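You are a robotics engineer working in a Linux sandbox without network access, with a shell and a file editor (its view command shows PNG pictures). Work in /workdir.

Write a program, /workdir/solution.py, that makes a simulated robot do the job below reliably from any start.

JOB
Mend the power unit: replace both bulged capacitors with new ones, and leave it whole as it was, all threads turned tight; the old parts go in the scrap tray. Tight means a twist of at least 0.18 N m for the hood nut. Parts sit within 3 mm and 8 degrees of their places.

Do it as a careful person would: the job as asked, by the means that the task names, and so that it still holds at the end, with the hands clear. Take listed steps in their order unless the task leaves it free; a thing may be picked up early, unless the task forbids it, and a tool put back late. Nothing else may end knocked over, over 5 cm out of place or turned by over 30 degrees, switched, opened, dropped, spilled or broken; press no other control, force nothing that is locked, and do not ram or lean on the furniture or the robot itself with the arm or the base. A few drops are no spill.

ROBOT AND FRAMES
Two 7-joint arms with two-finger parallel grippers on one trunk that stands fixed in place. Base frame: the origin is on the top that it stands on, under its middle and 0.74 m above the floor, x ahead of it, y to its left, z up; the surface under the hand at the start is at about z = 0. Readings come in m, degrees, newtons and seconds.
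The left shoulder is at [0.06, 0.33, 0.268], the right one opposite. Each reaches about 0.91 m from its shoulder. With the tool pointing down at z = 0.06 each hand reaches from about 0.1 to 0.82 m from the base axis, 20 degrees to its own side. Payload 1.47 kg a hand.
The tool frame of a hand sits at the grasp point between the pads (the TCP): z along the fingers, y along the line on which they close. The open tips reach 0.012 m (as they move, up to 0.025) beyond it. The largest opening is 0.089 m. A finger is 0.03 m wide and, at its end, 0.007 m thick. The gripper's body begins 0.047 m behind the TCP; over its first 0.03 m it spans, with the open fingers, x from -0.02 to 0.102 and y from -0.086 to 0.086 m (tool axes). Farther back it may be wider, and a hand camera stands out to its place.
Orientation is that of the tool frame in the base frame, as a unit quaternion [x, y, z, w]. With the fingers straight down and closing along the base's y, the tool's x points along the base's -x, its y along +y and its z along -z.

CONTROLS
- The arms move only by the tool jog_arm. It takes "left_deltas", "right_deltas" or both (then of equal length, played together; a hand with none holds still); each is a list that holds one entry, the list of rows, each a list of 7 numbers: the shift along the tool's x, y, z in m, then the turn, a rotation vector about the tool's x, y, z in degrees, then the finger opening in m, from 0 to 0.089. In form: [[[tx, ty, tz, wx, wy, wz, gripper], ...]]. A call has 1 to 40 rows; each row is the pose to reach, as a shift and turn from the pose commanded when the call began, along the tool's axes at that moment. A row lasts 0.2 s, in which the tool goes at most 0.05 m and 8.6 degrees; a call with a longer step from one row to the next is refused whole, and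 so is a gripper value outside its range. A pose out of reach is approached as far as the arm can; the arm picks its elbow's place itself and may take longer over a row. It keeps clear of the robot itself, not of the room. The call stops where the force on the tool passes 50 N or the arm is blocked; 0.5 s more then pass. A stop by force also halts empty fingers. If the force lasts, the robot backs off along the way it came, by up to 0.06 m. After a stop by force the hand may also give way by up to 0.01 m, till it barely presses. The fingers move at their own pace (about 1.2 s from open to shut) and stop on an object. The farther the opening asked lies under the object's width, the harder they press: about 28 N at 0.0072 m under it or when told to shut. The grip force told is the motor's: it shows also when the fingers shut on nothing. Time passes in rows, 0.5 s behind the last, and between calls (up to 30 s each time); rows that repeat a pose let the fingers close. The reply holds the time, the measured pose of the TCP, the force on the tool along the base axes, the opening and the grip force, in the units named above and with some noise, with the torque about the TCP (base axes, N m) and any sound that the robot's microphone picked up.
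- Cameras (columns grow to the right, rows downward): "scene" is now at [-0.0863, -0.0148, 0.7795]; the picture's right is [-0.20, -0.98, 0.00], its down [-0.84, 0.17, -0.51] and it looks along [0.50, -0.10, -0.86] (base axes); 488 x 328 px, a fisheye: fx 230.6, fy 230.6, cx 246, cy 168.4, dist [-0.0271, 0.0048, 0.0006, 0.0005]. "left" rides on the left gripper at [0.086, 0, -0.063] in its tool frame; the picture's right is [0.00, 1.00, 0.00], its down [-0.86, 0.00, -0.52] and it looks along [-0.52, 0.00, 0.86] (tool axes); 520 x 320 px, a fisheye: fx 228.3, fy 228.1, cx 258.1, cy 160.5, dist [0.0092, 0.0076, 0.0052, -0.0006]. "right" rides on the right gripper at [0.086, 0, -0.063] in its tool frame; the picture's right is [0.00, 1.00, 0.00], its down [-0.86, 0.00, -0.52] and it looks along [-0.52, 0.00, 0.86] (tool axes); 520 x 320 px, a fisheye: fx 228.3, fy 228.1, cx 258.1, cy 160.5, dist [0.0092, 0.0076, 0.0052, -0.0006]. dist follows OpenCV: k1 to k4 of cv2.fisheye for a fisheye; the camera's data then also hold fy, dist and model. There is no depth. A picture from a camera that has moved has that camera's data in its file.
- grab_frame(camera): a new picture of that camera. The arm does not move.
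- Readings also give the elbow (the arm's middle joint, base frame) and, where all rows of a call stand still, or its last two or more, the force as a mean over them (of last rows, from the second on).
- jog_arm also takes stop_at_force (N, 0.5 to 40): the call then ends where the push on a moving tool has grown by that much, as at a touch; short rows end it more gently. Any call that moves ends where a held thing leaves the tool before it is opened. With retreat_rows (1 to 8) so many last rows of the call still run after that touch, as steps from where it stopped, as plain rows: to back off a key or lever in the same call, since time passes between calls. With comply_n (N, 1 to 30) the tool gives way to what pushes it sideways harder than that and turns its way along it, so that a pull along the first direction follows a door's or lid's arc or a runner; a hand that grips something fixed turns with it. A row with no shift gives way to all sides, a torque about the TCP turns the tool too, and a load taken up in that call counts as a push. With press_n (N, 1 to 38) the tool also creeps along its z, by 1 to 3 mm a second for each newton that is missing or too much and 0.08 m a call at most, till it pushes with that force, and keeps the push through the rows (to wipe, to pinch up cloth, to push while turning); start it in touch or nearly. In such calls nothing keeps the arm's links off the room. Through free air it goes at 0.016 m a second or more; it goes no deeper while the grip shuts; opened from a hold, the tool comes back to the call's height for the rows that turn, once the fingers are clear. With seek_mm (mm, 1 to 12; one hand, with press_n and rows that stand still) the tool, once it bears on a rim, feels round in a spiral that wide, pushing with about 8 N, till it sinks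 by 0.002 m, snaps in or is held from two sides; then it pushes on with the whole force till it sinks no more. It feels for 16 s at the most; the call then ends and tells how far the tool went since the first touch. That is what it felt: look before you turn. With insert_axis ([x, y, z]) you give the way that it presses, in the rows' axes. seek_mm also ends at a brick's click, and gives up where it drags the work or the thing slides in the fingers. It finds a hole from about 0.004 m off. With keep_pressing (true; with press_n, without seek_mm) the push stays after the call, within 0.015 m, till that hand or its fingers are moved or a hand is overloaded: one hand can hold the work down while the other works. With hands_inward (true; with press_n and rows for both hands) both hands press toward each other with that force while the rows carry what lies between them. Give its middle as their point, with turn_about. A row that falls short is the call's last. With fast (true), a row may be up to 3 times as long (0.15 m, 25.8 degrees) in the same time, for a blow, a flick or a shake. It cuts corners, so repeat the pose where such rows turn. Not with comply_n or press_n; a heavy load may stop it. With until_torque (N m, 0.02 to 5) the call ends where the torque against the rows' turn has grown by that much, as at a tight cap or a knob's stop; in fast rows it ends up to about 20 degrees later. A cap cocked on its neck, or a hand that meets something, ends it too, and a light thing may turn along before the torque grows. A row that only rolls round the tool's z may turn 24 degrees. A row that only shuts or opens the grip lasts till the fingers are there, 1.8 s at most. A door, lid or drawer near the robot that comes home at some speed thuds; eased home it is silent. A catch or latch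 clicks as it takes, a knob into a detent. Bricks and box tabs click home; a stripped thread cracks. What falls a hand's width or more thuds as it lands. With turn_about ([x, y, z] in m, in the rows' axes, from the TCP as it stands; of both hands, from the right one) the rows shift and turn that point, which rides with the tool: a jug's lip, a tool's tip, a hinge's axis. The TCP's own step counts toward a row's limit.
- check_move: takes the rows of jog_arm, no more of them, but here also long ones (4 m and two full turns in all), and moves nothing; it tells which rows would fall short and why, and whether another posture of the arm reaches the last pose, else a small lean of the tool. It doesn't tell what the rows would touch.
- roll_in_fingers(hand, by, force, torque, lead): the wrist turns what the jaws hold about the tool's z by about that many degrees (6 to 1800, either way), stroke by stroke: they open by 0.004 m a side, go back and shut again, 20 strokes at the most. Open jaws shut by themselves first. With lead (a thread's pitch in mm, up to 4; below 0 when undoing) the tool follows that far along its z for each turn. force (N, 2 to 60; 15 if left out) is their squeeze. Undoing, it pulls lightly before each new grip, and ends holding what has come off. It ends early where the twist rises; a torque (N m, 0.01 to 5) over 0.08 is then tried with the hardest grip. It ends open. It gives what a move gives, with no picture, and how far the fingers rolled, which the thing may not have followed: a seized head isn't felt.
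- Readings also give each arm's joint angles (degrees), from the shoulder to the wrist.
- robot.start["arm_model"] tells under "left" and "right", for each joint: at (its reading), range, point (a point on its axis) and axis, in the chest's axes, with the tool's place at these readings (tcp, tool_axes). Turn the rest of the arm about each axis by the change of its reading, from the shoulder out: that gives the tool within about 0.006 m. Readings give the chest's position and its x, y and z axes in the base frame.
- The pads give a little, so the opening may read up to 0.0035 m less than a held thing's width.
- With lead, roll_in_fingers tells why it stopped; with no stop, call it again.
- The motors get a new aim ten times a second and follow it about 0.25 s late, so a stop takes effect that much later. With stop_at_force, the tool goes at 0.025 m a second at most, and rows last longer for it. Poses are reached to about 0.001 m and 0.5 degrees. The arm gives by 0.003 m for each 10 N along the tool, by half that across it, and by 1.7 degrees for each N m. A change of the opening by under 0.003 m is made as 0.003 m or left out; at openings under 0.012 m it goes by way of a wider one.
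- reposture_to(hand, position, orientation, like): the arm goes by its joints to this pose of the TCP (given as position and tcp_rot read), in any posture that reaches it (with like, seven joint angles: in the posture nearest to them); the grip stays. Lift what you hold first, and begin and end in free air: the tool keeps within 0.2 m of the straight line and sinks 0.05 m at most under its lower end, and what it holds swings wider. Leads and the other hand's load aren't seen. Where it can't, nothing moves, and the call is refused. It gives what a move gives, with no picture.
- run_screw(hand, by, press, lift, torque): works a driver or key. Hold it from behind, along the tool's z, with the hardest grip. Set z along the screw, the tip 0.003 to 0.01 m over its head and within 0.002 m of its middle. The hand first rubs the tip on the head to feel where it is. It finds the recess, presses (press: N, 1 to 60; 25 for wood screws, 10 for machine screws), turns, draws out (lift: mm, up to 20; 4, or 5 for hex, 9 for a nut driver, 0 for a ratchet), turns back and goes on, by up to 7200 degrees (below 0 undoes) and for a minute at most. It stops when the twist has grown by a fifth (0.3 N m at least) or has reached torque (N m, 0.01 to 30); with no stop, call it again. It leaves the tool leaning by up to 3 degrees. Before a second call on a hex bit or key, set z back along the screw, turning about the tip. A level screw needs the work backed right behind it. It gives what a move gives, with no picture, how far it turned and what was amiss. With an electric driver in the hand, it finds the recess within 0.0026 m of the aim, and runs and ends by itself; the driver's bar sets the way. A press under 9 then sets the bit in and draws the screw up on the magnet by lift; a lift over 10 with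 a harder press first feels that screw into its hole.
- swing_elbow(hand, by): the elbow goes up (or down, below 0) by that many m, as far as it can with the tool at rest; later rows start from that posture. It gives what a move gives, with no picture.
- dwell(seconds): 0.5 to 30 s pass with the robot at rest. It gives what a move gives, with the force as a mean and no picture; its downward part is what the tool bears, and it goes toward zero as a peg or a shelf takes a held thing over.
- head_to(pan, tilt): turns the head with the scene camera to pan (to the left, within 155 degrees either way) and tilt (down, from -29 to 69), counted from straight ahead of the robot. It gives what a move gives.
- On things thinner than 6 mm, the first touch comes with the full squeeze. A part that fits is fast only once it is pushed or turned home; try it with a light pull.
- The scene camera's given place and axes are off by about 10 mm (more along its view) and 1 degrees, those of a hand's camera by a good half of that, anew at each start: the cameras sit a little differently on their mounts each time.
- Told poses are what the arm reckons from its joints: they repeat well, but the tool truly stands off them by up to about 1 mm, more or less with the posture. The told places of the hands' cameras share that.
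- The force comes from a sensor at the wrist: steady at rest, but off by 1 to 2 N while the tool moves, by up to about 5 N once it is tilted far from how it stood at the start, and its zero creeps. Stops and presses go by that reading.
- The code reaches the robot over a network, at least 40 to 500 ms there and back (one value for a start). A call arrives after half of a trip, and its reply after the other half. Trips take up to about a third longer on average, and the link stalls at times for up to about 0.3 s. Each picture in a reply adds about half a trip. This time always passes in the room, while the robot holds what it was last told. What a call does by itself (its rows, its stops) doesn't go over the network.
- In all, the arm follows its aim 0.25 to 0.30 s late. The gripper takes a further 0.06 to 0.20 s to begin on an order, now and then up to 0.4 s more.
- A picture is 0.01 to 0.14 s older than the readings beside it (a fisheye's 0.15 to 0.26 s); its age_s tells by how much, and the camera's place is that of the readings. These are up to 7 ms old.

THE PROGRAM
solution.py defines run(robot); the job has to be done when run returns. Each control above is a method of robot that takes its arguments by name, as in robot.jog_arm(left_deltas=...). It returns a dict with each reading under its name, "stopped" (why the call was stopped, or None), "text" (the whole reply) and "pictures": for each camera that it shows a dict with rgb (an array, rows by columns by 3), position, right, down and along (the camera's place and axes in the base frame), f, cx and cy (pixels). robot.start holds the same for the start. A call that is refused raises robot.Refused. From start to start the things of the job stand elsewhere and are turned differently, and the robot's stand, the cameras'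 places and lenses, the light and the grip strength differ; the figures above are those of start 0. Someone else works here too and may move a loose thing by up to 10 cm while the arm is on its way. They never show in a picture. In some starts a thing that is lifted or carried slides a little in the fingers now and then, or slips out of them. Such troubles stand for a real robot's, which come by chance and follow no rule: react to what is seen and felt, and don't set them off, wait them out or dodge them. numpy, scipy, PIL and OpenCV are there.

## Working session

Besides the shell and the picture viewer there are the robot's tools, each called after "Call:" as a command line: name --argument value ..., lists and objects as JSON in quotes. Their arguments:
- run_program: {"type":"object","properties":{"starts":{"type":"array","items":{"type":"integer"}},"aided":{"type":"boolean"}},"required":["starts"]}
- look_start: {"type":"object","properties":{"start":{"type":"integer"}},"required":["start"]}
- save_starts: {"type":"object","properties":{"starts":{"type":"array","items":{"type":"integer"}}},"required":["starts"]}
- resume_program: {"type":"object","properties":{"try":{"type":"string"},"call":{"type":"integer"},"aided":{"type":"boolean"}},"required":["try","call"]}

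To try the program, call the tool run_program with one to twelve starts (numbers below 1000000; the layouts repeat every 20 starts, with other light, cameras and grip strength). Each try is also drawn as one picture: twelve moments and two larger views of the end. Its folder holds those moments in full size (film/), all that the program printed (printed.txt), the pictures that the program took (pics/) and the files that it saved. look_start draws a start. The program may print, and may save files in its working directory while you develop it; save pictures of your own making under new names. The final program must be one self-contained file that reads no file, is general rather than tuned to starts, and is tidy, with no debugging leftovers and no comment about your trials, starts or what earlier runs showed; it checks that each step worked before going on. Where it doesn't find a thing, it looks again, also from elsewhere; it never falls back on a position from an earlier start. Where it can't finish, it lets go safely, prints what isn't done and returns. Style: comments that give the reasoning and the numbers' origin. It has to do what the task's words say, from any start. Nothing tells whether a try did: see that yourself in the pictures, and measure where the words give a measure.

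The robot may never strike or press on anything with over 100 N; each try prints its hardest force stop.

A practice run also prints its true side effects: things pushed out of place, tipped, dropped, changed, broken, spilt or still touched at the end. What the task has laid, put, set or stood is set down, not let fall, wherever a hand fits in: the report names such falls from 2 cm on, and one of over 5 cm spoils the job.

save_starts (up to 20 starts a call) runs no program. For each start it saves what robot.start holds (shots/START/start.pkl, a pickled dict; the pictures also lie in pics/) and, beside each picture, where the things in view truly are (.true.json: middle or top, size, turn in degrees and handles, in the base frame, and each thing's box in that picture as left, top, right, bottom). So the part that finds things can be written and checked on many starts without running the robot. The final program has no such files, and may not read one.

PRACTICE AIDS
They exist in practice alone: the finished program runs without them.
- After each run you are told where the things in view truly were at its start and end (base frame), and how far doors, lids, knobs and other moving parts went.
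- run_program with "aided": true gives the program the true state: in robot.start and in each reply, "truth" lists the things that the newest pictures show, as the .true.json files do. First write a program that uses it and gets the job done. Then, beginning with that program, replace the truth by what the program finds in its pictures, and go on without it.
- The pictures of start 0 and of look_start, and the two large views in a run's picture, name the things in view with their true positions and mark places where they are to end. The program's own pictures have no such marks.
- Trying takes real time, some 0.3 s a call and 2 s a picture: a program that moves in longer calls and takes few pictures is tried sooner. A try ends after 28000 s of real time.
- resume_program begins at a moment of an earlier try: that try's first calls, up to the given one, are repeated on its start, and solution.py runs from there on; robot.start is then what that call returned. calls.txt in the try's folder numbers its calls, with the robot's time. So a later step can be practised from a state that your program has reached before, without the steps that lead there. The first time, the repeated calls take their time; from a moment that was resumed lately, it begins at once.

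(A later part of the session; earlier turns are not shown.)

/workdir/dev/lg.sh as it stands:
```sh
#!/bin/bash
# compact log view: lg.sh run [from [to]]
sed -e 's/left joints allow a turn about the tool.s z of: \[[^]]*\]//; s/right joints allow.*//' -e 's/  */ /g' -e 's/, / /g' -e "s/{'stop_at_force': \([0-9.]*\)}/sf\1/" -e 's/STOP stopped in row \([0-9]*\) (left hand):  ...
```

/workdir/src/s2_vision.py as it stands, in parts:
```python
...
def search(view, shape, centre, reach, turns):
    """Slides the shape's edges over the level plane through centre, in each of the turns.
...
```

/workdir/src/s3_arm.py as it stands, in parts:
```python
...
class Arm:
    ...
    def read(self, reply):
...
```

Call:
run_program --starts '[120,124,126,135,138,123,132,136,139,122,128,131]' --aided true

```text
start 120: the program ran to its end; ended at 378 s after 166 calls; force stops 3, the hardest at 53 N; side effects: none; picture: runs/024_start120/film.png
truly, at the start (base frame, m): vented hood middle [0.399, 0.1, 0.062], turned -90.0 degrees; capacitor middle [0.278, -0.143, 0.02], turned 4.0 degrees; capacitor middle [0.319, -0.16, 0.041], turned -90.0 degrees; hood nut middle [0.399, 0.198, 0.083], turned -90.0 degrees; hood nut middle [0.399, 0.002, 0.083], turned -90.0 degrees; scrap top [0.405, -0.168, 0.012], turned 96.0 degrees; scrap tray middle [0.405, -0.168, 0.02], turned 96.0 degrees; power unit middle [0.399, 0.1, 0.05], turned -90.0 degrees; power job board middle [0.474, 0.1, 0.012], turned -90.0 degrees; power unit leaflet middle [0.635, 0.1, 0.141], turned -90.0 degrees; caddy leaflet middle [0.529, -0.55, 0.133], turned -90.0 degrees
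truly, at the end (base frame, m): clamp bar middle [0.394, 0.234, 0.062], turned -50.0 degrees; vented hood middle [0.394, 0.305, 0.043], turned 0.0 degrees; capacitor middle [0.278, -0.143, 0.02], turned 4.0 degrees; capacitor middle [0.399, 0.122, 0.043], turned -90.0 degrees; capacitor middle [0.319, -0.16, 0.041], turned -90.0 degrees; capacitor middle [0.399, 0.034, 0.043], turned -90.0 degrees; hood nut middle [0.344, 0.396, 0.015], turned -30.0 degrees; hood nut middle [0.444, 0.395, 0.015], turned 90.0 degrees; bulged capacitor middle [0.399, 0.166, 0.043], turned -90.0 degrees; bulged capacitor middle [0.399, 0.078, 0.043], turned -90.0 degrees; scrap top [0.405, -0.168, 0.012], turned 96.0 degrees; power unit middle [0.399, 0.1, 0.05], turned -90.0 degrees; power job board middle [0.474, 0.1, 0.012], turned -90.0 degrees; power unit leaflet middle [0.635, 0.1, 0.141], turned -90.0 degrees; pocket torch middle [0.085, -0.585, 0.048], turned -86.0 degrees; screen cloth middle [0.293, -0.686, 0.02], its own corners [[0.177, -0.641, 0.001], [0.224, -0.76, 0.001], [0.358, -0.703, 0.001], [0.304, -0.585, 0.001]], 20% lying open
END Trouble the hand was stopped on its way 377.9 ['take off: the part slipped out of the fingers', 'take off: the fingers met something on the way down', 'take off: the hand was stopped on its way', 'take off: the hand was stopped on its way']

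start 124: the program ran to its end; ended at 1225 s after 564 calls; force stops 0; side effects: none; picture: runs/024_start124/film.png
truly, at the start (base frame, m): vented hood middle [0.399, 0.1, 0.062], turned -90.0 degrees; capacitor middle [0.251, -0.112, 0.02], turned 134.0 degrees; capacitor middle [0.355, -0.181, 0.021], turned 127.0 degrees; hood nut middle [0.399, 0.198, 0.083], turned -90.0 degrees; hood nut middle [0.399, 0.002, 0.083], turned -90.0 degrees; scrap top [0.434, -0.135, 0.012], turned -90.0 degrees; scrap tray middle [0.434, -0.135, 0.02], turned -90.0 degrees; power unit leaflet middle [0.635, 0.1, 0.141], turned -90.0 degrees; power unit middle [0.399, 0.1, 0.05], turned -90.0 degrees; power job board middle [0.474, 0.1, 0.012], turned -90.0 degrees
truly, at the end (base frame, m): vented hood middle [0.398, 0.101, 0.062], turned -90.0 degrees; hood nut middle [0.398, 0.198, 0.083], turned 42.0 degrees; hood nut middle [0.399, 0.002, 0.083], turned 57.0 degrees; bulged capacitor middle [0.446, -0.167, 0.024], turned -90.0 degrees; bulged capacitor middle [0.43, -0.108, 0.024], turned -90.0 degrees; scrap top [0.434, -0.135, 0.012], turned -90.0 degrees; power unit middle [0.398, 0.1, 0.05], turned -90.0 degrees; power job board middle [0.474, 0.1, 0.012], turned -90.0 degrees; scrap tray middle [0.434, -0.135, 0.02], turned -90.0 degrees; power unit leaflet middle [0.635, 0.1, 0.141], turned -90.0 degrees; pocket torch middle [0.085, -0.585, 0.048], turned -86.0 degrees; screen cloth middle [0.293, -0.686, 0.02], its own corners [[0.177, -0.641, 0.001], [0.224, -0.76, 0.001], [0.358, -0.703, 0.001], [0.304, -0.585, 0.001]], 20% lying open; valve carton middle [0.015, -0.585, 0.038], turned -86.0 degrees; caddy leaflet middle [0.529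, -0.55, 0.133], turned -90.0 degrees
END ok 1224.6 ['take off: the part slipped out of the fingers', 'install cap: the part slipped out of the fingers', 'install cap: the capacitor is no longer where it was seen', 'install cap: the capacitor is no longer where it was seen']

start 126: the program ran to its end; ended at 1158 s after 523 calls; force stops 0; side effects: none; picture: runs/024_start126/film.png
truly, at the start (base frame, m): vented hood middle [0.349, 0.2, 0.062], turned -90.0 degrees; capacitor middle [0.21, -0.038, 0.02], turned 162.0 degrees; capacitor middle [0.319, -0.052, 0.02], turned 22.0 degrees; hood nut middle [0.349, 0.298, 0.083], turned -90.0 degrees; hood nut middle [0.349, 0.102, 0.083], turned -90.0 degrees; scrap top [0.384, -0.035, 0.012], turned -90.0 degrees; scrap tray middle [0.384, -0.035, 0.02], turned -90.0 degrees; power unit leaflet middle [0.585, 0.2, 0.141], turned -90.0 degrees; power unit middle [0.349, 0.2, 0.05], turned -90.0 degrees; power job board middle [0.424, 0.2, 0.012], turned -90.0 degrees
truly, at the end (base frame, m): clamp bar middle [0.344, 0.536, 0.012], turned 0.0 degrees; vented hood middle [0.344, 0.404, 0.043], turned 0.0 degrees; capacitor middle [0.349, 0.178, 0.043], turned -90.0 degrees; capacitor middle [0.348, 0.222, 0.043], turned -90.0 degrees; capacitor middle [0.35, 0.264, 0.046], turned -90.0 degrees; capacitor middle [0.349, 0.134, 0.043], turned -90.0 degrees; bulged capacitor middle [0.396, -0.067, 0.024], turned -90.0 degrees; bulged capacitor middle [0.387, -0.009, 0.024], turned -90.0 degrees; scrap top [0.384, -0.035, 0.012], turned -90.0 degrees; power unit middle [0.348, 0.2, 0.05], turned -90.0 degrees; power job board middle [0.424, 0.2, 0.012], turned -90.0 degrees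; power unit leaflet middle [0.585, 0.2, 0.141], turned -90.0 degrees; scrap tray middle [0.384, -0.035, 0.02], turned -90.0 degrees; screen cloth middle [0.243, -0.586, 0.02], its own corners [[0.127, -0.541, 0.001], [0.174, -0.66, 0.001], [0.308, -0.603, 0.001], [0.254, -0.485, 0.001]], 20% lying open; pocket torch middle [0.035, -0.485, 0.048], turned -86.0 degrees; valve carton middle [-0.035, -0.485, 0.038], turned -86.0 degrees
END Trouble the new capacitor does not sit right 1157.8 ['install cap: the part slipped out of the fingers', 'install cap: no spare capacitor could be stood up', 'install cap: the part slipped out of the fingers', 'install cap: the part slipped out of the fingers', 'install cap: the new capacitor does not sit right']

start 135: the program ran to its end; ended at 994 s after 508 calls; force stops 0; side effects: none; picture: runs/024_start135/film.png
truly, at the start (base frame, m): vented hood middle [0.399, 0.1, 0.062], turned -90.0 degrees; capacitor middle [0.282, -0.115, 0.02], turned 5.0 degrees; capacitor middle [0.357, -0.21, 0.02], turned -52.0 degrees; hood nut middle [0.399, 0.198, 0.083], turned -90.0 degrees; hood nut middle [0.399, 0.002, 0.083], turned -90.0 degrees; scrap top [0.434, -0.135, 0.012], turned -90.0 degrees; scrap tray middle [0.434, -0.135, 0.02], turned -90.0 degrees; power unit middle [0.399, 0.1, 0.05], turned -90.0 degrees; power unit leaflet middle [0.635, 0.1, 0.141], turned -90.0 degrees; power job board middle [0.474, 0.1, 0.012], turned -90.0 degrees; caddy leaflet middle [0.529, -0.55, 0.133], turned -90.0 degrees
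truly, at the end (base frame, m): vented hood middle [0.4, 0.1, 0.062], turned -90.0 degrees; hood nut middle [0.399, 0.198, 0.083], turned 162.0 degrees; hood nut middle [0.399, 0.002, 0.083], turned 57.0 degrees; bulged capacitor middle [0.447, -0.167, 0.024], turned -90.0 degrees; bulged capacitor middle [0.446, -0.108, 0.024], turned -90.0 degrees; scrap top [0.434, -0.135, 0.012], turned -90.0 degrees; power unit middle [0.399, 0.1, 0.05], turned -90.0 degrees; power job board middle [0.474, 0.1, 0.012], turned -90.0 degrees; scrap tray middle [0.434, -0.135, 0.02], turned -90.0 degrees; power unit leaflet middle [0.635, 0.1, 0.141], turned -90.0 degrees; pocket torch middle [0.085, -0.585, 0.048], turned -86.0 degrees; screen cloth middle [0.293, -0.686, 0.02], its own corners [[0.177, -0.641, 0.001], [0.224, -0.76, 0.001], [0.358, -0.703, 0.001], [0.304, -0.585, 0.001]], 20% lying open; valve carton middle [0.015, -0.585, 0.038], turned -86.0 degrees; caddy leaflet middle [0.529, -0.55, 0.133], turned -90.0 degrees
END ok 994.3 ['take off: the part slipped out of the fingers', 'install cap: the part slipped out of the fingers', 'install cap: the part slipped out of the fingers']

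start 138: the program ran to its end; ended at 969 s after 500 calls; force stops 0; side effects: pu old2 was dropped, not set down; picture: runs/024_start138/film.png
truly, at the start (base frame, m): vented hood middle [0.349, 0.05, 0.062], turned -90.0 degrees; capacitor middle [0.202, -0.157, 0.02], turned 28.0 degrees; capacitor middle [0.264, -0.249, 0.025], turned -111.0 degrees; hood nut middle [0.349, 0.148, 0.083], turned -90.0 degrees; hood nut middle [0.349, -0.048, 0.083], turned -90.0 degrees; scrap top [0.384, -0.185, 0.012], turned -90.0 degrees; power unit leaflet middle [0.585, 0.05, 0.141], turned -90.0 degrees; power job board middle [0.424, 0.05, 0.012], turned -90.0 degrees; power unit middle [0.349, 0.05, 0.05], turned -90.0 degrees; scrap tray middle [0.384, -0.185, 0.02], turned -90.0 degrees
truly, at the end (base frame, m): vented hood middle [0.349, 0.051, 0.062], turned -90.0 degrees; hood nut middle [0.349, 0.149, 0.083], turned 24.0 degrees; hood nut middle [0.348, -0.047, 0.083], turned -28.0 degrees; bulged capacitor middle [0.396, -0.159, 0.024], turned -90.0 degrees; bulged capacitor middle [0.387, -0.223, 0.024], turned 49.0 degrees; scrap top [0.385, -0.185, 0.012], turned -90.0 degrees; power unit middle [0.348, 0.051, 0.05], turned -90.0 degrees; power job board middle [0.424, 0.05, 0.012], turned -90.0 degrees; scrap tray middle [0.385, -0.185, 0.02], turned -90.0 degrees; power unit leaflet middle [0.585, 0.05, 0.141], turned -90.0 degrees; pocket torch middle [0.035, -0.635, 0.048], turned -86.0 degrees; screen cloth middle [0.243, -0.736, 0.02], its own corners [[0.127, -0.691, 0.001], [0.174, -0.81, 0.001], [0.308, -0.753, 0.001], [0.254, -0.635, 0.001]], 20% lying open; caddy leaflet middle [0.479, -0.6, 0.133], turned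 -90.0 degrees; valve carton middle [-0.035, -0.635, 0.038], turned -86.0 degrees
END ok 968.9 ['take off: the part slipped out of the fingers', 'take off: the part slipped out of the fingers', 'remove cap: the part slipped out of the fingers', 'install cap: the hand fell short of its goal', 'install cap: the part slipped out of the fingers', 'install cap: the part slipped out of the fingers']

start 123: the program ran to its end; ended at 966 s after 485 calls; force stops 0; side effects: none; picture: runs/024_start123/film.png
truly, at the start (base frame, m): vented hood middle [0.399, 0.1, 0.062], turned -90.0 degrees; capacitor middle [0.25, -0.004, 0.02], turned -162.0 degrees; capacitor middle [0.356, -0.242, 0.02], turned 90.0 degrees; hood nut middle [0.399, 0.198, 0.083], turned -90.0 degrees; hood nut middle [0.399, 0.002, 0.083], turned -90.0 degrees; scrap top [0.434, -0.135, 0.012], turned -90.0 degrees; scrap tray middle [0.434, -0.135, 0.02], turned -90.0 degrees; power unit middle [0.399, 0.1, 0.05], turned -90.0 degrees; power unit leaflet middle [0.635, 0.1, 0.141], turned -90.0 degrees; power job board middle [0.474, 0.1, 0.012], turned -90.0 degrees
truly, at the end (base frame, m): clamp bar middle [0.395, 0.436, 0.012], turned 0.0 degrees; vented hood middle [0.395, 0.305, 0.043], turned 0.0 degrees; capacitor middle [0.398, 0.078, 0.043], turned -90.0 degrees; capacitor middle [0.398, 0.122, 0.043], turned -90.0 degrees; capacitor middle [0.264, 0.025, 0.032], turned -17.0 degrees; capacitor middle [0.399, 0.034, 0.043], turned -90.0 degrees; hood nut middle [0.345, 0.395, 0.015], turned 44.0 degrees; hood nut middle [0.445, 0.397, 0.015], turned 90.0 degrees; bulged capacitor middle [0.447, -0.167, 0.024], turned -90.0 degrees; bulged capacitor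 middle [0.437, -0.109, 0.024], turned -90.0 degrees; scrap top [0.434, -0.135, 0.012], turned -90.0 degrees; power unit middle [0.398, 0.1, 0.05], turned -90.0 degrees; power job board middle [0.474, 0.1, 0.012], turned -90.0 degrees; power unit leaflet middle [0.635, 0.1, 0.141], turned -90.0 degrees; pocket torch middle [0.085, -0.585, 0.048], turned -86.0 degrees; screen cloth middle [0.293, -0.686, 0.02], its own corners [[0.177, -0.641, 0.001], [0.224, -0.76, 0.001], [0.358, -0.703, 0.001], [0.304, -0.585, 0.001]], 20% lying open
END Trouble something is in the way 966.2 ['take off: the part slipped out of the fingers', 'install cap: the part slipped out of the fingers', 'install cap: the capacitor is no longer where it was seen', 'install cap: something is in the way', 'install cap: the hand fell short of its goal', 'letting go: the hand was stopped on its way']

start 132: the program ran to its end; ended at 1111 s after 586 calls; force stops 0; side effects: none; picture: runs/024_start132/film.png
truly, at the start (base frame, m): vented hood middle [0.349, 0.15, 0.062], turned -90.0 degrees; capacitor middle [0.211, 0.068, 0.02], turned -158.0 degrees; capacitor middle [0.269, -0.11, 0.041], turned -90.0 degrees; hood nut middle [0.349, 0.248, 0.083], turned -90.0 degrees; hood nut middle [0.349, 0.052, 0.083], turned -90.0 degrees; scrap top [0.384, -0.085, 0.012], turned -90.0 degrees; scrap tray middle [0.384, -0.085, 0.02], turned -90.0 degrees; power unit leaflet middle [0.585, 0.15, 0.141], turned -90.0 degrees; power unit middle [0.349, 0.15, 0.05], turned -90.0 degrees; power job board middle [0.424, 0.15, 0.012], turned -90.0 degrees
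truly, at the end (base frame, m): vented hood middle [0.348, 0.151, 0.062], turned -89.0 degrees; hood nut middle [0.347, 0.248, 0.083], turned 34.0 degrees; hood nut middle [0.348, 0.052, 0.083], turned 63.0 degrees; bulged capacitor middle [0.397, -0.112, 0.024], turned -90.0 degrees; bulged capacitor middle [0.385, -0.058, 0.024], turned -90.0 degrees; scrap top [0.384, -0.085, 0.012], turned -90.0 degrees; power unit middle [0.348, 0.15, 0.05], turned -90.0 degrees; power job board middle [0.424, 0.15, 0.012], turned -90.0 degrees; scrap tray middle [0.384, -0.085, 0.02], turned -90.0 degrees; power unit leaflet middle [0.585, 0.15, 0.141], turned -90.0 degrees; screen cloth middle [0.243, -0.636, 0.02], its own corners [[0.127, -0.591, 0.001], [0.174, -0.71, 0.001], [0.308, -0.653, 0.001], [0.254, -0.535, 0.001]], 20% lying open; pocket torch middle [0.035, -0.535, 0.048], turned -86.0 degrees; caddy leaflet middle [0.479, -0.5, 0.133], turned -90.0 degrees; valve carton middle [-0.035, -0.535, 0.038], turned -86.0 degrees
END ok 1111.4 ['take off: the part slipped out of the fingers', 'install cap: the part slipped out of the fingers', 'install cap: the part slipped out of the fingers', 'put back: the fingers met something on the way down', 'put back: the part slipped out of the fingers']

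start 136: the program ran to its end; ended at 549 s after 278 calls; force stops 0; side effects: none; picture: runs/024_start136/film.png
truly, at the start (base frame, m): vented hood middle [0.399, 0.2, 0.062], turned -90.0 degrees; capacitor middle [0.299, 0.067, 0.02], turned 95.0 degrees; capacitor middle [0.351, -0.129, 0.02], turned 142.0 degrees; hood nut middle [0.399, 0.298, 0.083], turned -90.0 degrees; hood nut middle [0.399, 0.102, 0.083], turned -90.0 degrees; scrap top [0.434, -0.035, 0.012], turned -90.0 degrees; scrap tray middle [0.434, -0.035, 0.02], turned -90.0 degrees; power unit leaflet middle [0.635, 0.2, 0.141], turned -90.0 degrees; power unit middle [0.399, 0.2, 0.05], turned -90.0 degrees; power job board middle [0.474, 0.2, 0.012], turned -90.0 degrees
truly, at the end (base frame, m): clamp bar middle [0.395, 0.535, 0.012], turned 0.0 degrees; vented hood middle [0.394, 0.405, 0.043], turned 0.0 degrees; capacitor middle [0.307, -0.024, 0.036], turned -150.0 degrees; capacitor middle [0.399, 0.222, 0.043], turned -90.0 degrees; capacitor middle [0.32, -0.06, 0.041], turned 139.0 degrees; capacitor middle [0.399, 0.134, 0.043], turned -90.0 degrees; bulged capacitor middle [0.432, -0.008, 0.024], turned -90.0 degrees; scrap top [0.434, -0.035, 0.012], turned -90.0 degrees; scrap tray middle [0.434, -0.035, 0.02], turned -90.0 degrees; power unit middle [0.399, 0.2, 0.05], turned -90.0 degrees; power job board middle [0.474, 0.2, 0.012], turned -90.0 degrees; screen cloth middle [0.293, -0.586, 0.02], its own corners [[0.177, -0.541, 0.001], [0.224, -0.66, 0.001], [0.358, -0.603, 0.001], [0.304, -0.485, 0.001]], 20% lying open; pocket torch middle [0.085, -0.485, 0.048], turned -86.0 degrees; valve carton middle [0.015, -0.485, 0.038],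 turned -86.0 degrees; power unit leaflet middle [0.635, 0.2, 0.141], turned -90.0 degrees; caddy leaflet middle [0.529, -0.45, 0.133], turned -90.0 degrees
END Trouble the fingers met something on the way down 548.6 ['install cap: the part slipped out of the fingers', 'install cap: the fingers met something on the way down', 'install cap: the fingers met something on the way down', 'install cap: the fingers met something on the way down']

start 139: the program ran to its end; ended at 1386 s after 725 calls; force stops 0; side effects: none; picture: runs/024_start139/film.png
truly, at the start (base frame, m): vented hood middle [0.399, 0.1, 0.062], turned -90.0 degrees; capacitor middle [0.319, -0.09, 0.041], turned -90.0 degrees; capacitor middle [0.316, -0.248, 0.02], turned -168.0 degrees; hood nut middle [0.399, 0.198, 0.083], turned -90.0 degrees; hood nut middle [0.399, 0.002, 0.083], turned -90.0 degrees; scrap top [0.412, -0.147, 0.012], turned 108.0 degrees; scrap tray middle [0.412, -0.147, 0.02], turned 108.0 degrees; power unit middle [0.399, 0.1, 0.05], turned -90.0 degrees; power job board middle [0.474, 0.1, 0.012], turned -90.0 degrees; power unit leaflet middle [0.635, 0.1, 0.141], turned -90.0 degrees; caddy leaflet middle [0.529, -0.55, 0.133], turned -90.0 degrees
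truly, at the end (base frame, m): vented hood middle [0.398, 0.101, 0.062], turned -90.0 degrees; hood nut middle [0.397, 0.199, 0.083], turned 37.0 degrees; hood nut middle [0.399, 0.003, 0.083], turned 60.0 degrees; bulged capacitor middle [0.432, -0.174, 0.024], turned -72.0 degrees; bulged capacitor middle [0.402, -0.123, 0.024], turned -72.0 degrees; scrap top [0.412, -0.147, 0.012], turned 108.0 degrees; power unit middle [0.398, 0.101, 0.05], turned -90.0 degrees; power job board middle [0.474, 0.1, 0.012], turned -90.0 degrees; power unit leaflet middle [0.635, 0.1, 0.141], turned -90.0 degrees; scrap tray middle [0.412, -0.147, 0.02], turned 108.0 degrees; pocket torch middle [0.085, -0.585, 0.048], turned -86.0 degrees; screen cloth middle [0.293, -0.686, 0.02], its own corners [[0.177, -0.641, 0.001], [0.224, -0.76, 0.001], [0.358, -0.703, 0.001], [0.304, -0.585, 0.001]], 20% lying open; valve carton middle [0.015, -0.585, 0.038], turned -86.0 degrees; caddy leaflet middle [0.529, -0.55, 0.133], turned -90.0 degrees
END ok 1385.9 ['install cap: the part slipped out of the fingers', 'install cap: the hand fell short of its goal', 'install cap: something is in the way', 'install cap: the capacitor is no longer where it was seen']

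start 122: the program ran to its end; ended at 1073 s after 504 calls; force stops 0; side effects: none; picture: runs/024_start122/film.png
truly, at the start (base frame, m): vented hood middle [0.399, 0.1, 0.062], turned -90.0 degrees; capacitor middle [0.244, -0.046, 0.02], turned 3.0 degrees; capacitor middle [0.373, -0.139, 0.02], turned -28.0 degrees; hood nut middle [0.399, 0.198, 0.083], turned -90.0 degrees; hood nut middle [0.399, 0.002, 0.083], turned -90.0 degrees; scrap top [0.325, -0.244, 0.012], turned -7.0 degrees; power unit leaflet middle [0.635, 0.1, 0.141], turned -90.0 degrees; scrap tray middle [0.325, -0.244, 0.02], turned -7.0 degrees; power unit middle [0.399, 0.1, 0.05], turned -90.0 degrees; power job board middle [0.474, 0.1, 0.012], turned -90.0 degrees
truly, at the end (base frame, m): vented hood middle [0.398, 0.101, 0.062], turned -89.0 degrees; hood nut middle [0.398, 0.198, 0.083], turned 56.0 degrees; hood nut middle [0.399, 0.002, 0.083], turned 60.0 degrees; bulged capacitor middle [0.352, -0.236, 0.024], turned -6.0 degrees; bulged capacitor middle [0.298, -0.243, 0.024], turned -7.0 degrees; scrap top [0.325, -0.244, 0.012], turned -7.0 degrees; power unit middle [0.398, 0.1, 0.05], turned -90.0 degrees; power job board middle [0.474, 0.1, 0.012], turned -90.0 degrees; power unit leaflet middle [0.635, 0.1, 0.141], turned -90.0 degrees; pocket torch middle [0.085, -0.585, 0.048], turned -86.0 degrees; screen cloth middle [0.293, -0.686, 0.02], its own corners [[0.177, -0.641, 0.001], [0.224, -0.76, 0.001], [0.358, -0.703, 0.001], [0.305, -0.585, 0.001]], 20% lying open; scrap tray middle [0.325, -0.244, 0.02], turned -7.0 degrees; valve carton middle [0.015, -0.585, 0.038], turned -86.0 degrees; caddy leaflet middle [0.529, -0.55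, 0.133], turned -90.0 degrees
END ok 1072.4 ['install cap: the part slipped out of the fingers', 'put back: the fingers closed on 0.000 m instead of 0.016 m', 'put back: the fingers met something on the way down', 'put back: the part slipped out of the fingers']

start 128: the program ran to its end; ended at 876 s after 422 calls; force stops 0; side effects: none; picture: runs/024_start128/film.png
truly, at the start (base frame, m): vented hood middle [0.349, 0.15, 0.062], turned -90.0 degrees; capacitor middle [0.195, 0.076, 0.02], turned -119.0 degrees; capacitor middle [0.279, -0.21, 0.02], turned 146.0 degrees; hood nut middle [0.349, 0.248, 0.083], turned -90.0 degrees; hood nut middle [0.349, 0.052, 0.083], turned -90.0 degrees; scrap top [0.375, -0.102, 0.012], turned -26.0 degrees; scrap tray middle [0.375, -0.102, 0.02], turned -26.0 degrees; power unit leaflet middle [0.585, 0.15, 0.141], turned -90.0 degrees; power unit middle [0.349, 0.15, 0.05], turned -90.0 degrees; power job board middle [0.424, 0.15, 0.012], turned -90.0 degrees
truly, at the end (base frame, m): vented hood middle [0.349, 0.151, 0.062], turned -90.0 degrees; hood nut middle [0.349, 0.248, 0.089], turned -45.0 degrees; hood nut middle [0.208, 0.076, 0.015], turned 135.0 degrees; bulged capacitor middle [0.409, -0.105, 0.024], turned -27.0 degrees; bulged capacitor middle [0.361, -0.092, 0.024], turned -28.0 degrees; scrap top [0.375, -0.102, 0.012], turned -27.0 degrees; power unit middle [0.349, 0.15, 0.05], turned -90.0 degrees; power job board middle [0.424, 0.15, 0.012], turned -90.0 degrees; scrap tray middle [0.375, -0.102, 0.02], turned -27.0 degrees; screen cloth middle [0.243, -0.636, 0.02], its own corners [[0.127, -0.591, 0.001], [0.174, -0.71, 0.001], [0.308, -0.653, 0.001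], [0.254, -0.535, 0.001]], 20% lying open; pocket torch middle [0.035, -0.535, 0.048], turned -86.0 degrees; power unit leaflet middle [0.585, 0.15, 0.141], turned -90.0 degrees; caddy leaflet middle [0.479, -0.5, 0.133], turned -90.0 degrees; valve carton middle [-0.035, -0.535, 0.038], turned -86.0 degrees
END Trouble there is no room to set the right nut down 875.4 ['remove cap: the part slipped out of the fingers', 'put back: the part slipped out of the fingers', 'put back: the part slipped out of the fingers', 'put back: there is no room to set the right nut down', 'put back: there is no room to set the right nut down']

start 131: the program ran to its end; ended at 1026 s after 583 calls; force stops 0; side effects: none; picture: runs/024_start131/film.png
truly, at the start (base frame, m): vented hood middle [0.399, 0.1, 0.062], turned -90.0 degrees; capacitor middle [0.267, 0.104, 0.02], turned 158.0 degrees; capacitor middle [0.363, -0.245, 0.02], turned 63.0 degrees; hood nut middle [0.399, 0.198, 0.083], turned -90.0 degrees; hood nut middle [0.399, 0.002, 0.083], turned -90.0 degrees; scrap top [0.434, -0.135, 0.012], turned -90.0 degrees; power unit middle [0.399, 0.1, 0.05], turned -90.0 degrees; scrap tray middle [0.434, -0.135, 0.02], turned -90.0 degrees; power job board middle [0.474, 0.1, 0.012], turned -90.0 degrees; power unit leaflet middle [0.635, 0.1, 0.141], turned -90.0 degrees
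truly, at the end (base frame, m): vented hood middle [0.399, 0.101, 0.062], turned -90.0 degrees; hood nut middle [0.399, 0.198, 0.089], turned 72.0 degrees; hood nut middle [0.446, 0.395, 0.015], turned 88.0 degrees; bulged capacitor middle [0.446, -0.167, 0.024], turned -90.0 degrees; bulged capacitor middle [0.433, -0.109, 0.024], turned -90.0 degrees; scrap top [0.434, -0.135, 0.012], turned -90.0 degrees; scrap tray middle [0.434, -0.135, 0.02], turned -90.0 degrees; power unit middle [0.399, 0.1, 0.05], turned -90.0 degrees; power job board middle [0.474, 0.1, 0.012], turned -90.0 degrees; pocket torch middle [0.085, -0.585, 0.048], turned -86.0 degrees; screen cloth middle [0.293, -0.686, 0.02], its own corners [[0.177, -0.641, 0.001], [0.224, -0.76, 0.001], [0.358, -0.703, 0.001], [0.304, -0.585, 0.001]], 20% lying open; valve carton middle [0.015, -0.585, 0.038], turned -86.0 degrees; power unit leaflet middle [0.635, 0.1, 0.141], turned -90.0 degrees; caddy leaflet middle [0.529, -0.55, 0.133], turned -90.0 degrees
END Trouble the fingers met something on the way down 1025.8 ['install cap: the part slipped out of the fingers', 'put back: the part slipped out of the fingers', 'put back: the right nut is no longer where it was seen', 'put back: the right nut is no longer where it was seen', 'put back: the fingers met something on the way down']
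```

```bash
cd /workdir; for s in 120 128 131; do echo "=========== $s"; awk '/== DROP/{f=1} f' runs/024_start$s/log.txt | grep -E "^(== DROP|\* (locate|pick|collar|stood|gripped|laid|back)|[a-z ]+: |END)" | cut -c1-130 | tail -22; done; W=200 dev/lg.sh 024_start120 | grep -i "stop" | cut -c1-200
```

```text
=========== 120
== DROP clamp bar [  6. 130. 135.]
take off: the part slipped out of the fingers
* locate clamp bar 0.02567 [395.19 435.1   16.  ] 88.04
* locate clamp bar 0.85 [390.94 234.58  74.  ] 37.88
* locate clamp bar 0.44 [404.3  248.29  16.  ] 38.45
* locate clamp bar 0.87 [391.45 234.57  74.  ] 38.45
* pick clamp bar 0.87 [393.58 234.29  65.51] 39.53 [ 0. -0.  1.]
take off: the fingers met something on the way down
* locate clamp bar 0.44 [403.48 248.25  16.  ] 38.42
* locate clamp bar 0.82 [390.86 233.42  74.  ] 39.46
* locate clamp bar 0.43 [403.99 248.3   16.  ] 38.31
* locate clamp bar 0.82 [390.89 233.43  74.  ] 39.42
* pick clamp bar 0.88 [393.73 233.94  66.  ] 39.43 [ 0. -0.  1.]
take off: the hand was stopped on its way
* locate clamp bar 0.44 [403.75 248.52  16.  ] 38.41
* locate clamp bar 0.81 [390.66 233.52  74.  ] 39.50
* locate clamp bar 0.42 [404.33 248.65  16.  ] 38.26
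* locate clamp bar 0.82 [390.63 233.31  74.  ] 39.45
* pick clamp bar 0.88 [393.63 233.97  65.4 ] 39.59 [ 0. -0.  1.]
take off: the hand was stopped on its way
END Trouble the hand was stopped on its way 377.9
=========== 128
* pick right nut 0.97 [393.8  446.96  21.  ] 82.87 [ 0. -0.  1.]
* gripped [ 0.34  0.   14.5 ]
* collar 0.70
put back: the part slipped out of the fingers
* locate right nut 0.08465 [391.75 325.29  21.  ] 78.25
* locate right nut 0.99 [385.01 385.54  21.  ] 33.26
* pick right nut 0.97 [384.83 385.51  21.  ] 35.89 [0. 0. 1.]
* gripped [ 0.31  0.   14.5 ]
* collar 0.70
put back: the part slipped out of the fingers
* locate right nut 0.23 [341.87  77.69 124.6 ] 31.10
* locate right nut 0.96 [391.1  145.29  90.  ] -3.36
* pick right nut 0.90 [390.95 145.21  90.  ] -32.08 [0. 0. 1.]
* gripped [ 0.07  0.   14.6 ]
* collar 5.02
put back: there is no room to set the right nut down
* locate right nut 0.99 [207.74  76.5   21.  ] 11.91
* pick right nut 0.91 [207.51  76.31  21.  ] -2.51 [0. 0. 1.]
* gripped [ 0.09  0.   14.9 ]
* collar 3.35
put back: there is no room to set the right nut down
END Trouble there is no room to set the right nut down 875.4
=========== 131
* locate right nut 0.47 [ 439.42 -187.25   21.  ] 70.85
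* locate right nut 0.49 [ 437.25 -185.31   13.  ] 146.05
* locate right nut 0.40 [348.63 160.12  90.  ] 140.23
* locate right nut 0.47 [346.89 158.39  82.76] -159.84
* locate right nut 0.62 [313.66 -83.73  21.  ] -112.71
* pick right nut 0.33 [313.61 -83.61  21.  ] 112.77 [ 0.   -1.   -0.07]
put back: the right nut is no longer where it was seen
* locate right nut 0.51 [323.62 -84.86  21.  ] 0.24
* locate right nut 0.55 [ 396.22 -108.53  102.54] 63.69
* locate right nut 0.49 [ 412.32 -103.89   90.  ] 150.89
* locate right nut 0.60 [ 310.23 -164.14   13.  ] -124.92
* locate right nut 0.59 [ 310.53 -165.26   21.  ] -113.41
* locate right nut 0.25 [408.83 -82.32  90.  ] -121.95
* locate right nut 0.48 [195.26 117.06  31.39] 148.37
* locate right nut 0.61 [323.89 -84.07  21.  ] -163.17
* locate right nut 0.55 [323.69 -73.4   21.  ] -110.93
* locate right nut 0.59 [323.69 -82.46  13.  ] -158.63
* locate right nut 0.60 [324.05 -82.39  13.  ] -11.58
* locate right nut 0.66 [ 313.39 -167.16   21.  ] -110.61
* pick right nut 0.64 [ 313.1  -165.77   11.8 ] 65.85 [0.03 0.96 0.29]
put back: the fingers met something on the way down
END Trouble the fingers met something on the way down 1025.8
 [32] t=106.2 l2 {'stop_at_force': np.float64(10.0)} p=[399.2 198.1 123.2] yaw=-59.7 F=[-0.1 0.2 -0.3] Tz=-0.01 w=0.0277 
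 [56] t=194.6 l2 {'stop_at_force': np.float64(10.0)} p=[399.3 2. 123.7] yaw=-85.7 F=[0.0 0.2 -0.4] Tz=0.0 w=0.0259 
 [73] t=229.8 l14 {'stop_at_force': np.float64(10.2)} p=[398.8 99.4 175.2] yaw=-269.9 F=[0.0 0.3 -2.5] Tz=0.0 w=0.0158 
 [88] t=257.4 l6 {'stop_at_force': np.float64(10.2)} p=[399.2 82. 122.5] yaw=-269.9 F=[0.0 -0.1 -0.7] Tz=0.0 w=0.0158 
 [111] t=299.4 l5 sf7 p=[403.4 217.5 114.1] yaw=-232.0 lean=0.4 F=[-1.5 1.6 4.6] Tz=-0.02 w=0.0382 STOP stopped in row 2 (left hand): the force on the tool passed its limit at 53 N (the readings stops
 [112] t=300.6 l2 p=[403.4 218.3 138.9] yaw=-232.0 lean=0.4 F=[0.0 0.2 0.0] Tz=0.01 w=0.032 stops so far: 1 the hardest at 53 N
 [113] t=301.7 l2 p=[405. 219.8 134.7] yaw=-230.4 F=[-0.3 0.0 -0.1] Tz=0.01 w=0.032 stops so far: 1 the hardest at 53 N
 [114] t=303.8 l7 p=[390.6 228.6 134.7] yaw=-269.8 lean=1.0 F=[-0.2 0.1 0.0] Tz=0.0 w=0.032 stops so far: 1 the hardest at 53 N
 [115] t=304.9 l2 p=[391.2 229.8 135.6] yaw=-269.8 F=[-0.3 0.1 0.1] Tz=0.01 w=0.032 stops so far: 1 the hardest at 53 N
 [117] t=306.8 l4 p=[392.2 274.7 180.2] yaw=-269.8 F=[-0.2 0.2 0.0] Tz=0.01 w=0.032 stops so far: 1 the hardest at 53 N
 [118] t=307.9 l2 p=[390.8 273.9 180.1] yaw=-269.8 F=[-0.3 0.0 0.1] Tz=0.01 w=0.032 stops so far: 1 the hardest at 53 N
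 [120] t=313.6 l4 p=[394.4 219.1 164.7] yaw=89.8 F=[-0.3 0.3 0.0] Tz=0.0 w=0.032 stops so far: 1 the hardest at 53 N
 [121] t=314.7 l2 p=[395.2 220.1 163.3] yaw=-269.7 F=[-0.2 0.3 0.2] Tz=0.01 w=0.032 stops so far: 1 the hardest at 53 N
 [123] t=317.4 l8 p=[395.3 461.7 219.4] yaw=-269.8 F=[-0.3 0.2 0.2] Tz=0.01 w=0.032 stops so far: 1 the hardest at 53 N
 [124] t=318.5 l2 p=[393.6 460.7 219.9] yaw=-269.8 F=[-0.2 0.3 0.0] Tz=0.0 w=0.032 stops so far: 1 the hardest at 53 N
 [126] t=321.1 l8 p=[388.9 227.2 134.6] yaw=-269.8 F=[-0.4 0.4 0.1] Tz=0.01 w=0.032 stops so far: 1 the hardest at 53 N
 [127] t=322.2 l2 p=[390.4 228.3 134.9] yaw=-269.8 F=[-0.2 0.4 0.2] Tz=0.01 w=0.032 stops so far: 1 the hardest at 53 N
 [129] t=324.1 l4 p=[391.7 273.5 180.5] yaw=-269.8 F=[-0.4 0.1 -0.2] Tz=0.01 w=0.032 stops so far: 1 the hardest at 53 N
 [130] t=325.2 l2 p=[391.4 273.3 180.1] yaw=89.6 F=[-0.4 0.2 -0.1] Tz=0.01 w=0.032 stops so far: 1 the hardest at 53 N
 [132] t=331.4 l4 p=[394.4 219.6 163.3] yaw=89.6 F=[-0.5 0.4 0.2] Tz=0.01 w=0.032 stops so far: 1 the hardest at 53 N
 [133] t=332.5 l2 p=[395.3 219.4 164.3] yaw=-269.8 F=[-0.5 0.3 -0.3] Tz=0.01 w=0.032 stops so far: 1 the hardest at 53 N
 [135] t=335.0 l7 p=[402. 219.4 132.7] yaw=-230.5 lean=-1.0 F=[-0.2 0.3 -0.2] Tz=0.01 w=0.032 stops so far: 1 the hardest at 53 N
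 [136] t=336.1 l2 p=[401.7 219.6 132.8] yaw=-230.6 F=[-0.3 0.3 -0.2] Tz=0.02 w=0.032 stops so far: 1 the hardest at 53 N
 [138] t=337.7 l2 p=[404.2 219.4 116.8] yaw=-230.6 F=[-0.9 0.8 2.2] Tz=-0.01 w=0.032 STOP stopped in row 2 (left hand): the force on the tool passed its limit at 50 N (the readings stops so far: 2 the
take off: the hand was stopped on its way
 [139] t=338.8 l2 p=[404.4 219.4 135. ] yaw=-230.6 F=[-0.3 0.2 -0.2] Tz=0.01 w=0.032 stops so far: 2 the hardest at 53 N
 [140] t=339.9 l2 p=[404.8 220.7 134.8] yaw=-230.6 F=[-0.3 0.1 0.0] Tz=0.01 w=0.032 stops so far: 2 the hardest at 53 N
 [141] t=342.1 l7 p=[390.3 228. 134.8] yaw=-269.8 lean=0.4 F=[-0.3 0.1 -0.1] Tz=0.02 w=0.032 stops so far: 2 the hardest at 53 N
 [142] t=343.2 l2 p=[391.8 227.8 134.7] yaw=90.0 F=[-0.3 0.1 0.1] Tz=0.01 w=0.032 stops so far: 2 the hardest at 53 N
 [144] t=345.1 l4 p=[391.8 273.7 179.9] yaw=90.0 F=[-0.3 0.2 -0.1] Tz=0.01 w=0.032 stops so far: 2 the hardest at 53 N
 [145] t=346.2 l2 p=[391.8 273.6 179.8] yaw=90.0 F=[-0.3 0.0 -0.2] Tz=0.01 w=0.032 stops so far: 2 the hardest at 53 N
 [147] t=352.6 l4 p=[394.9 219.1 164.4] yaw=90.0 F=[-0.2 0.4 0.1] Tz=0.02 w=0.032 stops so far: 2 the hardest at 53 N
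 [148] t=353.7 l2 p=[395.1 220.3 163.5] yaw=90.0 F=[-0.4 0.2 0.1] Tz=0.02 w=0.032 stops so far: 2 the hardest at 53 N
 [150] t=356.4 l8 p=[395.5 461.8 220.4] yaw=90.0 F=[-0.1 0.3 0.2] Tz=0.01 w=0.032 stops so far: 2 the hardest at 53 N
 [151] t=357.6 l2 p=[394. 460.9 220. ] yaw=90.0 F=[-0.3 0.2 0.1] Tz=0.01 w=0.032 stops so far: 2 the hardest at 53 N
 [153] t=360.2 l8 p=[389.3 227.4 133.9] yaw=90.0 F=[-0.2 0.5 0.0] Tz=0.01 w=0.032 stops so far: 2 the hardest at 53 N
 [154] t=361.3 l2 p=[390.3 228.2 135. ] yaw=90.0 F=[-0.5 0.2 -0.1] Tz=0.01 w=0.032 stops so far: 2 the hardest at 53 N
 [156] t=363.2 l4 p=[391.3 273.7 180.8] yaw=90.0 F=[-0.3 0.0 -0.2] Tz=0.01 w=0.032 stops so far: 2 the hardest at 53 N
 [157] t=364.3 l2 p=[390. 272.8 179.5] yaw=90.0 F=[-0.4 0.0 -0.1] Tz=0.01 w=0.032 stops so far: 2 the hardest at 53 N
 [159] t=370.4 l4 p=[395. 219.1 163. ] yaw=90.0 F=[-0.5 0.3 0.0] Tz=0.0 w=0.032 stops so far: 2 the hardest at 53 N
 [160] t=371.5 l2 p=[394.7 220.4 164.1] yaw=90.0 F=[-0.4 0.3 -0.2] Tz=0.01 w=0.032 stops so far: 2 the hardest at 53 N
 [162] t=374.0 l7 p=[401.2 219.8 132.5] yaw=-230.6 lean=-0.9 F=[-0.3 0.2 0.3] Tz=0.01 w=0.032 stops so far: 2 the hardest at 53 N
 [163] t=375.1 l2 p=[402. 219.4 133.3] yaw=-230.6 F=[-0.4 0.3 -0.1] Tz=0.02 w=0.032 stops so far: 2 the hardest at 53 N
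 [165] t=376.8 l2 p=[405.2 219.3 116.9] yaw=-230.6 F=[-0.4 0.7 1.1] Tz=0.01 w=0.032 STOP stopped in row 2 (left hand): the force on the tool passed its limit at 50 N (the readings stops so far: 3 the 
take off: the hand was stopped on its way
 [166] t=377.9 l2 p=[404.7 219.8 133.9] yaw=-230.6 F=[-0.5 0.1 -0.1] Tz=0.01 w=0.032 stops so far: 3 the hardest at 53 N
<run_path>.Trouble: the hand was stopped on its way
END Trouble the hand was stopped on its way 377.9
```

```bash
cd /workdir; for s in 126 123 136; do echo "=========== $s"; awk '/== 9/{f=1} f' runs/024_start$s/log.txt | grep -E "^(== |\* (cap |room|drag|pregrasp|stood|standing|aside|stray|fish|new|touch|pushed|sought)|[a-z ]+: |END)" | cut -c1-120 | tail -42; done
```

```text
=========== 126
* cap 0.55 [304.74 -83.51  20.5 ] [-0.13  0.99  0.  ] 7.30
* cap 0.44 [277.84 -61.24  19.81] [-0.02 -0.97  0.24] 30.07
* cap 0.54 [307.66 -83.44  20.5 ] [-0.13  0.99  0.  ] 7.27
* cap 0.50 [ 404.88 -290.67   21.56] [-0.11 -0.98 -0.19] -8.48
* cap 0.27 [ 459.98 -242.27   12.5 ] [ 1.   -0.02  0.  ] 88.83
* cap 0.42 [361.28  64.37  36.5 ] [-1.   -0.01 -0.  ] -89.34
* cap 0.46 [399.08  84.64  24.39] [-0.97  0.05 -0.22] -131.46
* cap 0.49 [403.75 -92.31  20.5 ] [ 1.    0.01 -0.  ] -89.69
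* cap 0.52 [304.5  -83.89  20.5 ] [-0.14  0.99  0.  ] 8.17
* room True -0.006928 0 0.034
* room False 0.001108 0 0.034
* drag [  8.53 -59.39   0.  ] [ 0.  0. 36.]
* cap 0.69 [ 310.67 -117.4    20.5 ] [-0.1   0.99  0.  ] 5.80
* room True 0.002301 0 0.034
* room False 0.003 -1.421e-14 0.037
* pregrasp 0.79 [-0.26  0.48 -0.  ]
* aside -0.0001571
install cap: no spare capacitor could be stood up
* cap 0.84 [212.27 118.42  20.5 ] [-0.45 -0.89  0.  ] 153.31
* room True 0.003 0 0.037
* pregrasp 0.80 [ 0.29  0.1  -0.  ]
install cap: the part slipped out of the fingers
* cap 0.83 [211.25 116.31  20.5 ] [-0.46 -0.89  0.  ] 152.40
* room True 0.003 0 0.037
* pregrasp 0.84 [ 0.22 -0.11 -0.  ]
== DROP capacitor [ -80. -192.  135.]
install cap: the part slipped out of the fingers
* cap 0.81 [271.08   7.14  36.5 ] [-0.03 -1.    0.  ] 178.40
* room True 0.0015 0 0.037
* room False 0.0015 0 0.037
* drag [-51.1   31.44   0.  ] [ 0.  0. 36.]
* cap 0.83 [222.1   22.24  20.5 ] [-0.17 -0.99 -0.  ] -9.57
* room True 0.003 0 0.034
* pregrasp 0.87 [-0.12  0.23 -0.  ]
* stood 150.00 0.0007949 [0.8 0.6 0.3]
* standing 0.92 [268.84 -60.97  44.  ] 50.01 48.00
* touch [-0.45 -0.21  7.43] [-0.9  2.9  2.1]
* pushed [-0.45  0.29  4.83] [-0.1  0.2 17. ]
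* sought [ 2.65 -2.21  1.73] [3.3 1.9 5.8]
* new 0.66 [ 1.82 -2.42  2.64] -91.21 [ 2.95 -4.97]
install cap: the new capacitor does not sit right
END Trouble the new capacitor does not sit right 1157.8
=========== 123
* new 0.69 [ 0.15  0.67 -0.98] -89.77 [-0.24  0.47]
== 10 fit new capacitor 2 652.1
* cap 0.48 [ 280.68 -154.96   20.5 ] [1.   0.01 0.  ] -89.53
* room True 0.0006814 0 0.037
* room False 0.003 0 0.037
* pregrasp 0.30 [-1.49  0.13  0.  ]
* aside 0.0001849
* cap 0.26 [195.51  77.99  20.5 ] [ 0.01 -1.   -0.  ] 0.33
* cap 0.41 [337.62  80.34  20.5 ] [ 0.01 -1.    0.  ] -179.42
* cap 0.42 [259.17  28.34  29.57] [-0.77  0.54  0.35] 135.65
* cap 0.42 [357.25 -14.95  24.5 ] [-0.98  0.04  0.19] -41.77
* cap 0.43 [360.98 -14.31  20.5 ] [-1.    0.08 -0.  ] -94.56
* cap 0.50 [336.04 181.91  20.5 ] [ 0. -1. -0.] -179.99
* cap 0.33 [186.22  95.74  20.5 ] [ 1.   -0.02  0.  ] -91.06
* cap 0.44 [338.22 160.52  20.5 ] [ 0.01 -1.    0.  ] -179.36
* cap 0.39 [189.08  94.75  20.5 ] [ 1.   -0.02  0.  ] 89.12
* cap 0.47 [319.58 -58.78  20.5 ] [-1.   -0.01 -0.  ] 90.34
* cap 0.45 [449.85 -14.26  26.42] [ 0.96 -0.03  0.27] -135.88
* cap 0.59 [460.57 158.27  20.5 ] [-0.01  1.    0.  ] 0.54
* cap 0.47 [ 328.34 -158.04   20.5 ] [-0.01 -1.   -0.  ] -0.36
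* cap 0.53 [343.93 274.36  20.5 ] [ 0.02 -1.    0.  ] 0.94
* room True 0.0001285 0 0.034
* room False -0.0005949 0 0.034
* drag [-13.11   7.29   0.  ] [ 0.  0. 36.]
install cap: something is in the way
* cap 0.51 [474.03 279.09  20.5 ] [-0. -1. -0.] 179.89
* room True -0.003598 0 0.034
* room False 0.003 0 0.037
* pregrasp 0.18 [-1.74  1.17  0.  ]
install cap: the hand fell short of its goal
letting go: the hand was stopped on its way
* cap 0.50 [476.5  277.72  20.5 ] [ 0. -1. -0.] -179.94
* room True -0.003598 0 0.037
* room False 0.003 0 0.037
* drag [  0.02 -15.     0.  ] [ 0.  0. 36.]
install cap: something is in the way
* cap 0.50 [476.37 277.55  20.5 ] [ 0. -1. -0.] -179.96
* room True -0.003598 0 0.034
* room False 0.0001605 0 0.029
* drag [29.96 51.98  0.  ] [ 0.  0. 36.]
install cap: something is in the way
END Trouble something is in the way 966.2
=========== 136
== 9 fit new capacitor 1 321.4
* cap 0.84 [296.21  67.49  20.5 ] [-1.   -0.09  0.  ] 95.06
* room True 0.003 0 0.037
* pregrasp 0.79 [ 0.4  -0.93 -0.  ]
== DROP capacitor [ -90. -229.  135.]
install cap: the part slipped out of the fingers
* cap 0.42 [309.01 -28.67  20.5 ] [ 0.51 -0.86 -0.  ] -149.48
* cap 0.78 [ 353.32 -126.56   20.5 ] [ 0.63  0.78 -0.  ] 141.12
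* room True 0.003 0 0.037
* pregrasp 0.90 [ 0.13 -1.15 -0.  ]
* stood 150.00 0.011 [-0.7 -0.1  1.1]
* standing 0.63 [320.04 -60.38  44.  ] 140.71 141.00
install cap: the fingers met something on the way down
* cap 0.72 [320.68 -60.81  45.2 ] [-0.02 -0.    1.  ] 101.26
* standing 0.78 [320.27 -61.04  44.  ] -170.27 -162.00
* standing 0.70 [320.59 -60.95  44.  ] 141.70 144.00
* standing 0.68 [320.61 -60.97  44.  ] 141.09 141.00
install cap: the fingers met something on the way down
* cap 0.73 [320.64 -60.87  45.83] [-0.01 -0.    1.  ] 97.68
* standing 0.77 [320.27 -60.51  44.  ] -175.59 -162.00
* standing 0.72 [320.49 -60.59  44.  ] 141.82 141.00
* standing 0.66 [320.62 -60.76  44.  ] 141.17 141.00
install cap: the fingers met something on the way down
END Trouble the fingers met something on the way down 548.6
```

```bash
cd /workdir; cat > dev/g8.py <<'E'
import glob,re
tot=0;with_=0
for run in sorted(glob.glob('/workdir/runs/0[12][0-9]_*')):
    b=int(run.split('/')[-1][:3])
    if b<18: continue
    try: L=open(run+'/log.txt').read().split('\n')
    except: continue
    tot+=1; step=''; out=[]
    for i,l in enumerate(L):
        if l.startswith('== ') and l.split()[1].isdigit(): step=l.split()[1]
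        if 'slipped out' in l and not l.startswith(('<','END',' ','let')):
            prev=[x for x in L[max(0,i-4):i]]
            if any('== DROP' in x for x in prev[-2:]): continue
            p=[x for x in prev if ' p=[' in x][-1]
            m=re.search(r'p=\[([^\]]*)\]',p); ln=re.search(r'lean=(\S+)',p)
            out.append(f"s{step}:z{float(m.group(1).split()[2]):.0f}"+(f" l{float(ln.group(1)):.0f}" if abs(float(ln.group(1)))>3 else '')+('' if 'STOP' in p else ' nostop')+(' sf' if 'stop_at' in p else ''))
    if out: with_+=1; print(run.split('/')[-1],out)
print(tot,with_)
E
python3 dev/g8.py; W=220 dev/lg.sh 024_start128 | grep -B6 -m1 "no room"; grep -h "left the\|leaves\|slid\|no longer in" runs/024_start128/log.txt | head -3 | cut -c150-420
```

```text
018_start61 ['s13:z140']
018_start63 ['s14:z145']
018_start67 ['s5:z134']
019_start80 ['s4:z119 sf']
019_start84 ['s13:z193']
019_start86 ['s2:z135']
019_start89 ['s2:z136', 's4:z151 sf']
019_start90 ['s13:z192']
020_start100 ['s2:z135']
020_start107 ['s2:z98 sf']
020_start109 ['s4:z148 sf']
022_start100 ['s7:z154']
022_start113 ['s12:z185']
022_start118 ['s7:z155']
023_start103 ['s6:z96 sf']
023_start107 ['s2:z136', 's4:z138 sf', 's5:z121 sf', 's5:z123 sf']
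024_start123 ['s2:z135']
024_start126 ['s10:z135']
024_start128 ['s14:z140', 's14:z139']
024_start132 ['s11:z140']
024_start135 ['s2:z135', 's9:z131']
024_start138 ['s2:z135', 's2:z88 sf', 's10:z135']
75 22
 [383] t=807.3 l2 p=[387.3 141.6 134.8] yaw=45.1 lean=-10.4 F=[0.2 0.2 -1.1] Tz=-0.02 w=0.0261 
 [384] t=809.9 l9 p=[207.9 75. 220.3] yaw=-270.0 F=[0.4 0.0 -1.2] Tz=-0.01 w=0.0261 
 [386] check left hand would fall short: row 10 11 12 (row 10: the arm would meet the robot's body; short by 0.007 m and 0.0 degrees; no clear posture reaches th
 [387] check left hand would fall short: row 7 8 9 10 11 12 (row 7: the arm would meet the robot's body; short by 0.01 m and 20.0 degrees; no clear posture re
 [388] check left hand would fall short: row 6 7 8 9 10 11 12 (row 6: the arm would meet the robot's body; short by 0.003 m and 6.0 degrees; no clear posture
 [389] check left hand would fall short: row 7 8 9 10 11 12 (row 7: joint 4 at its end (1 is at the shoulder); short by 0.01 m and 21.0 degrees; no clear post
put back: there is no room to set the right nut down
w 9 (left hand): the held thing left the tool; the commanded pose is now the  left joints allow a turn about the tool's z of: [130.0, -310.0] heard: thud
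6 (left hand): the held thing left the tool; the commanded pose is now the left joints allow a turn about the tool's z of: [130.0, -230.0]
```

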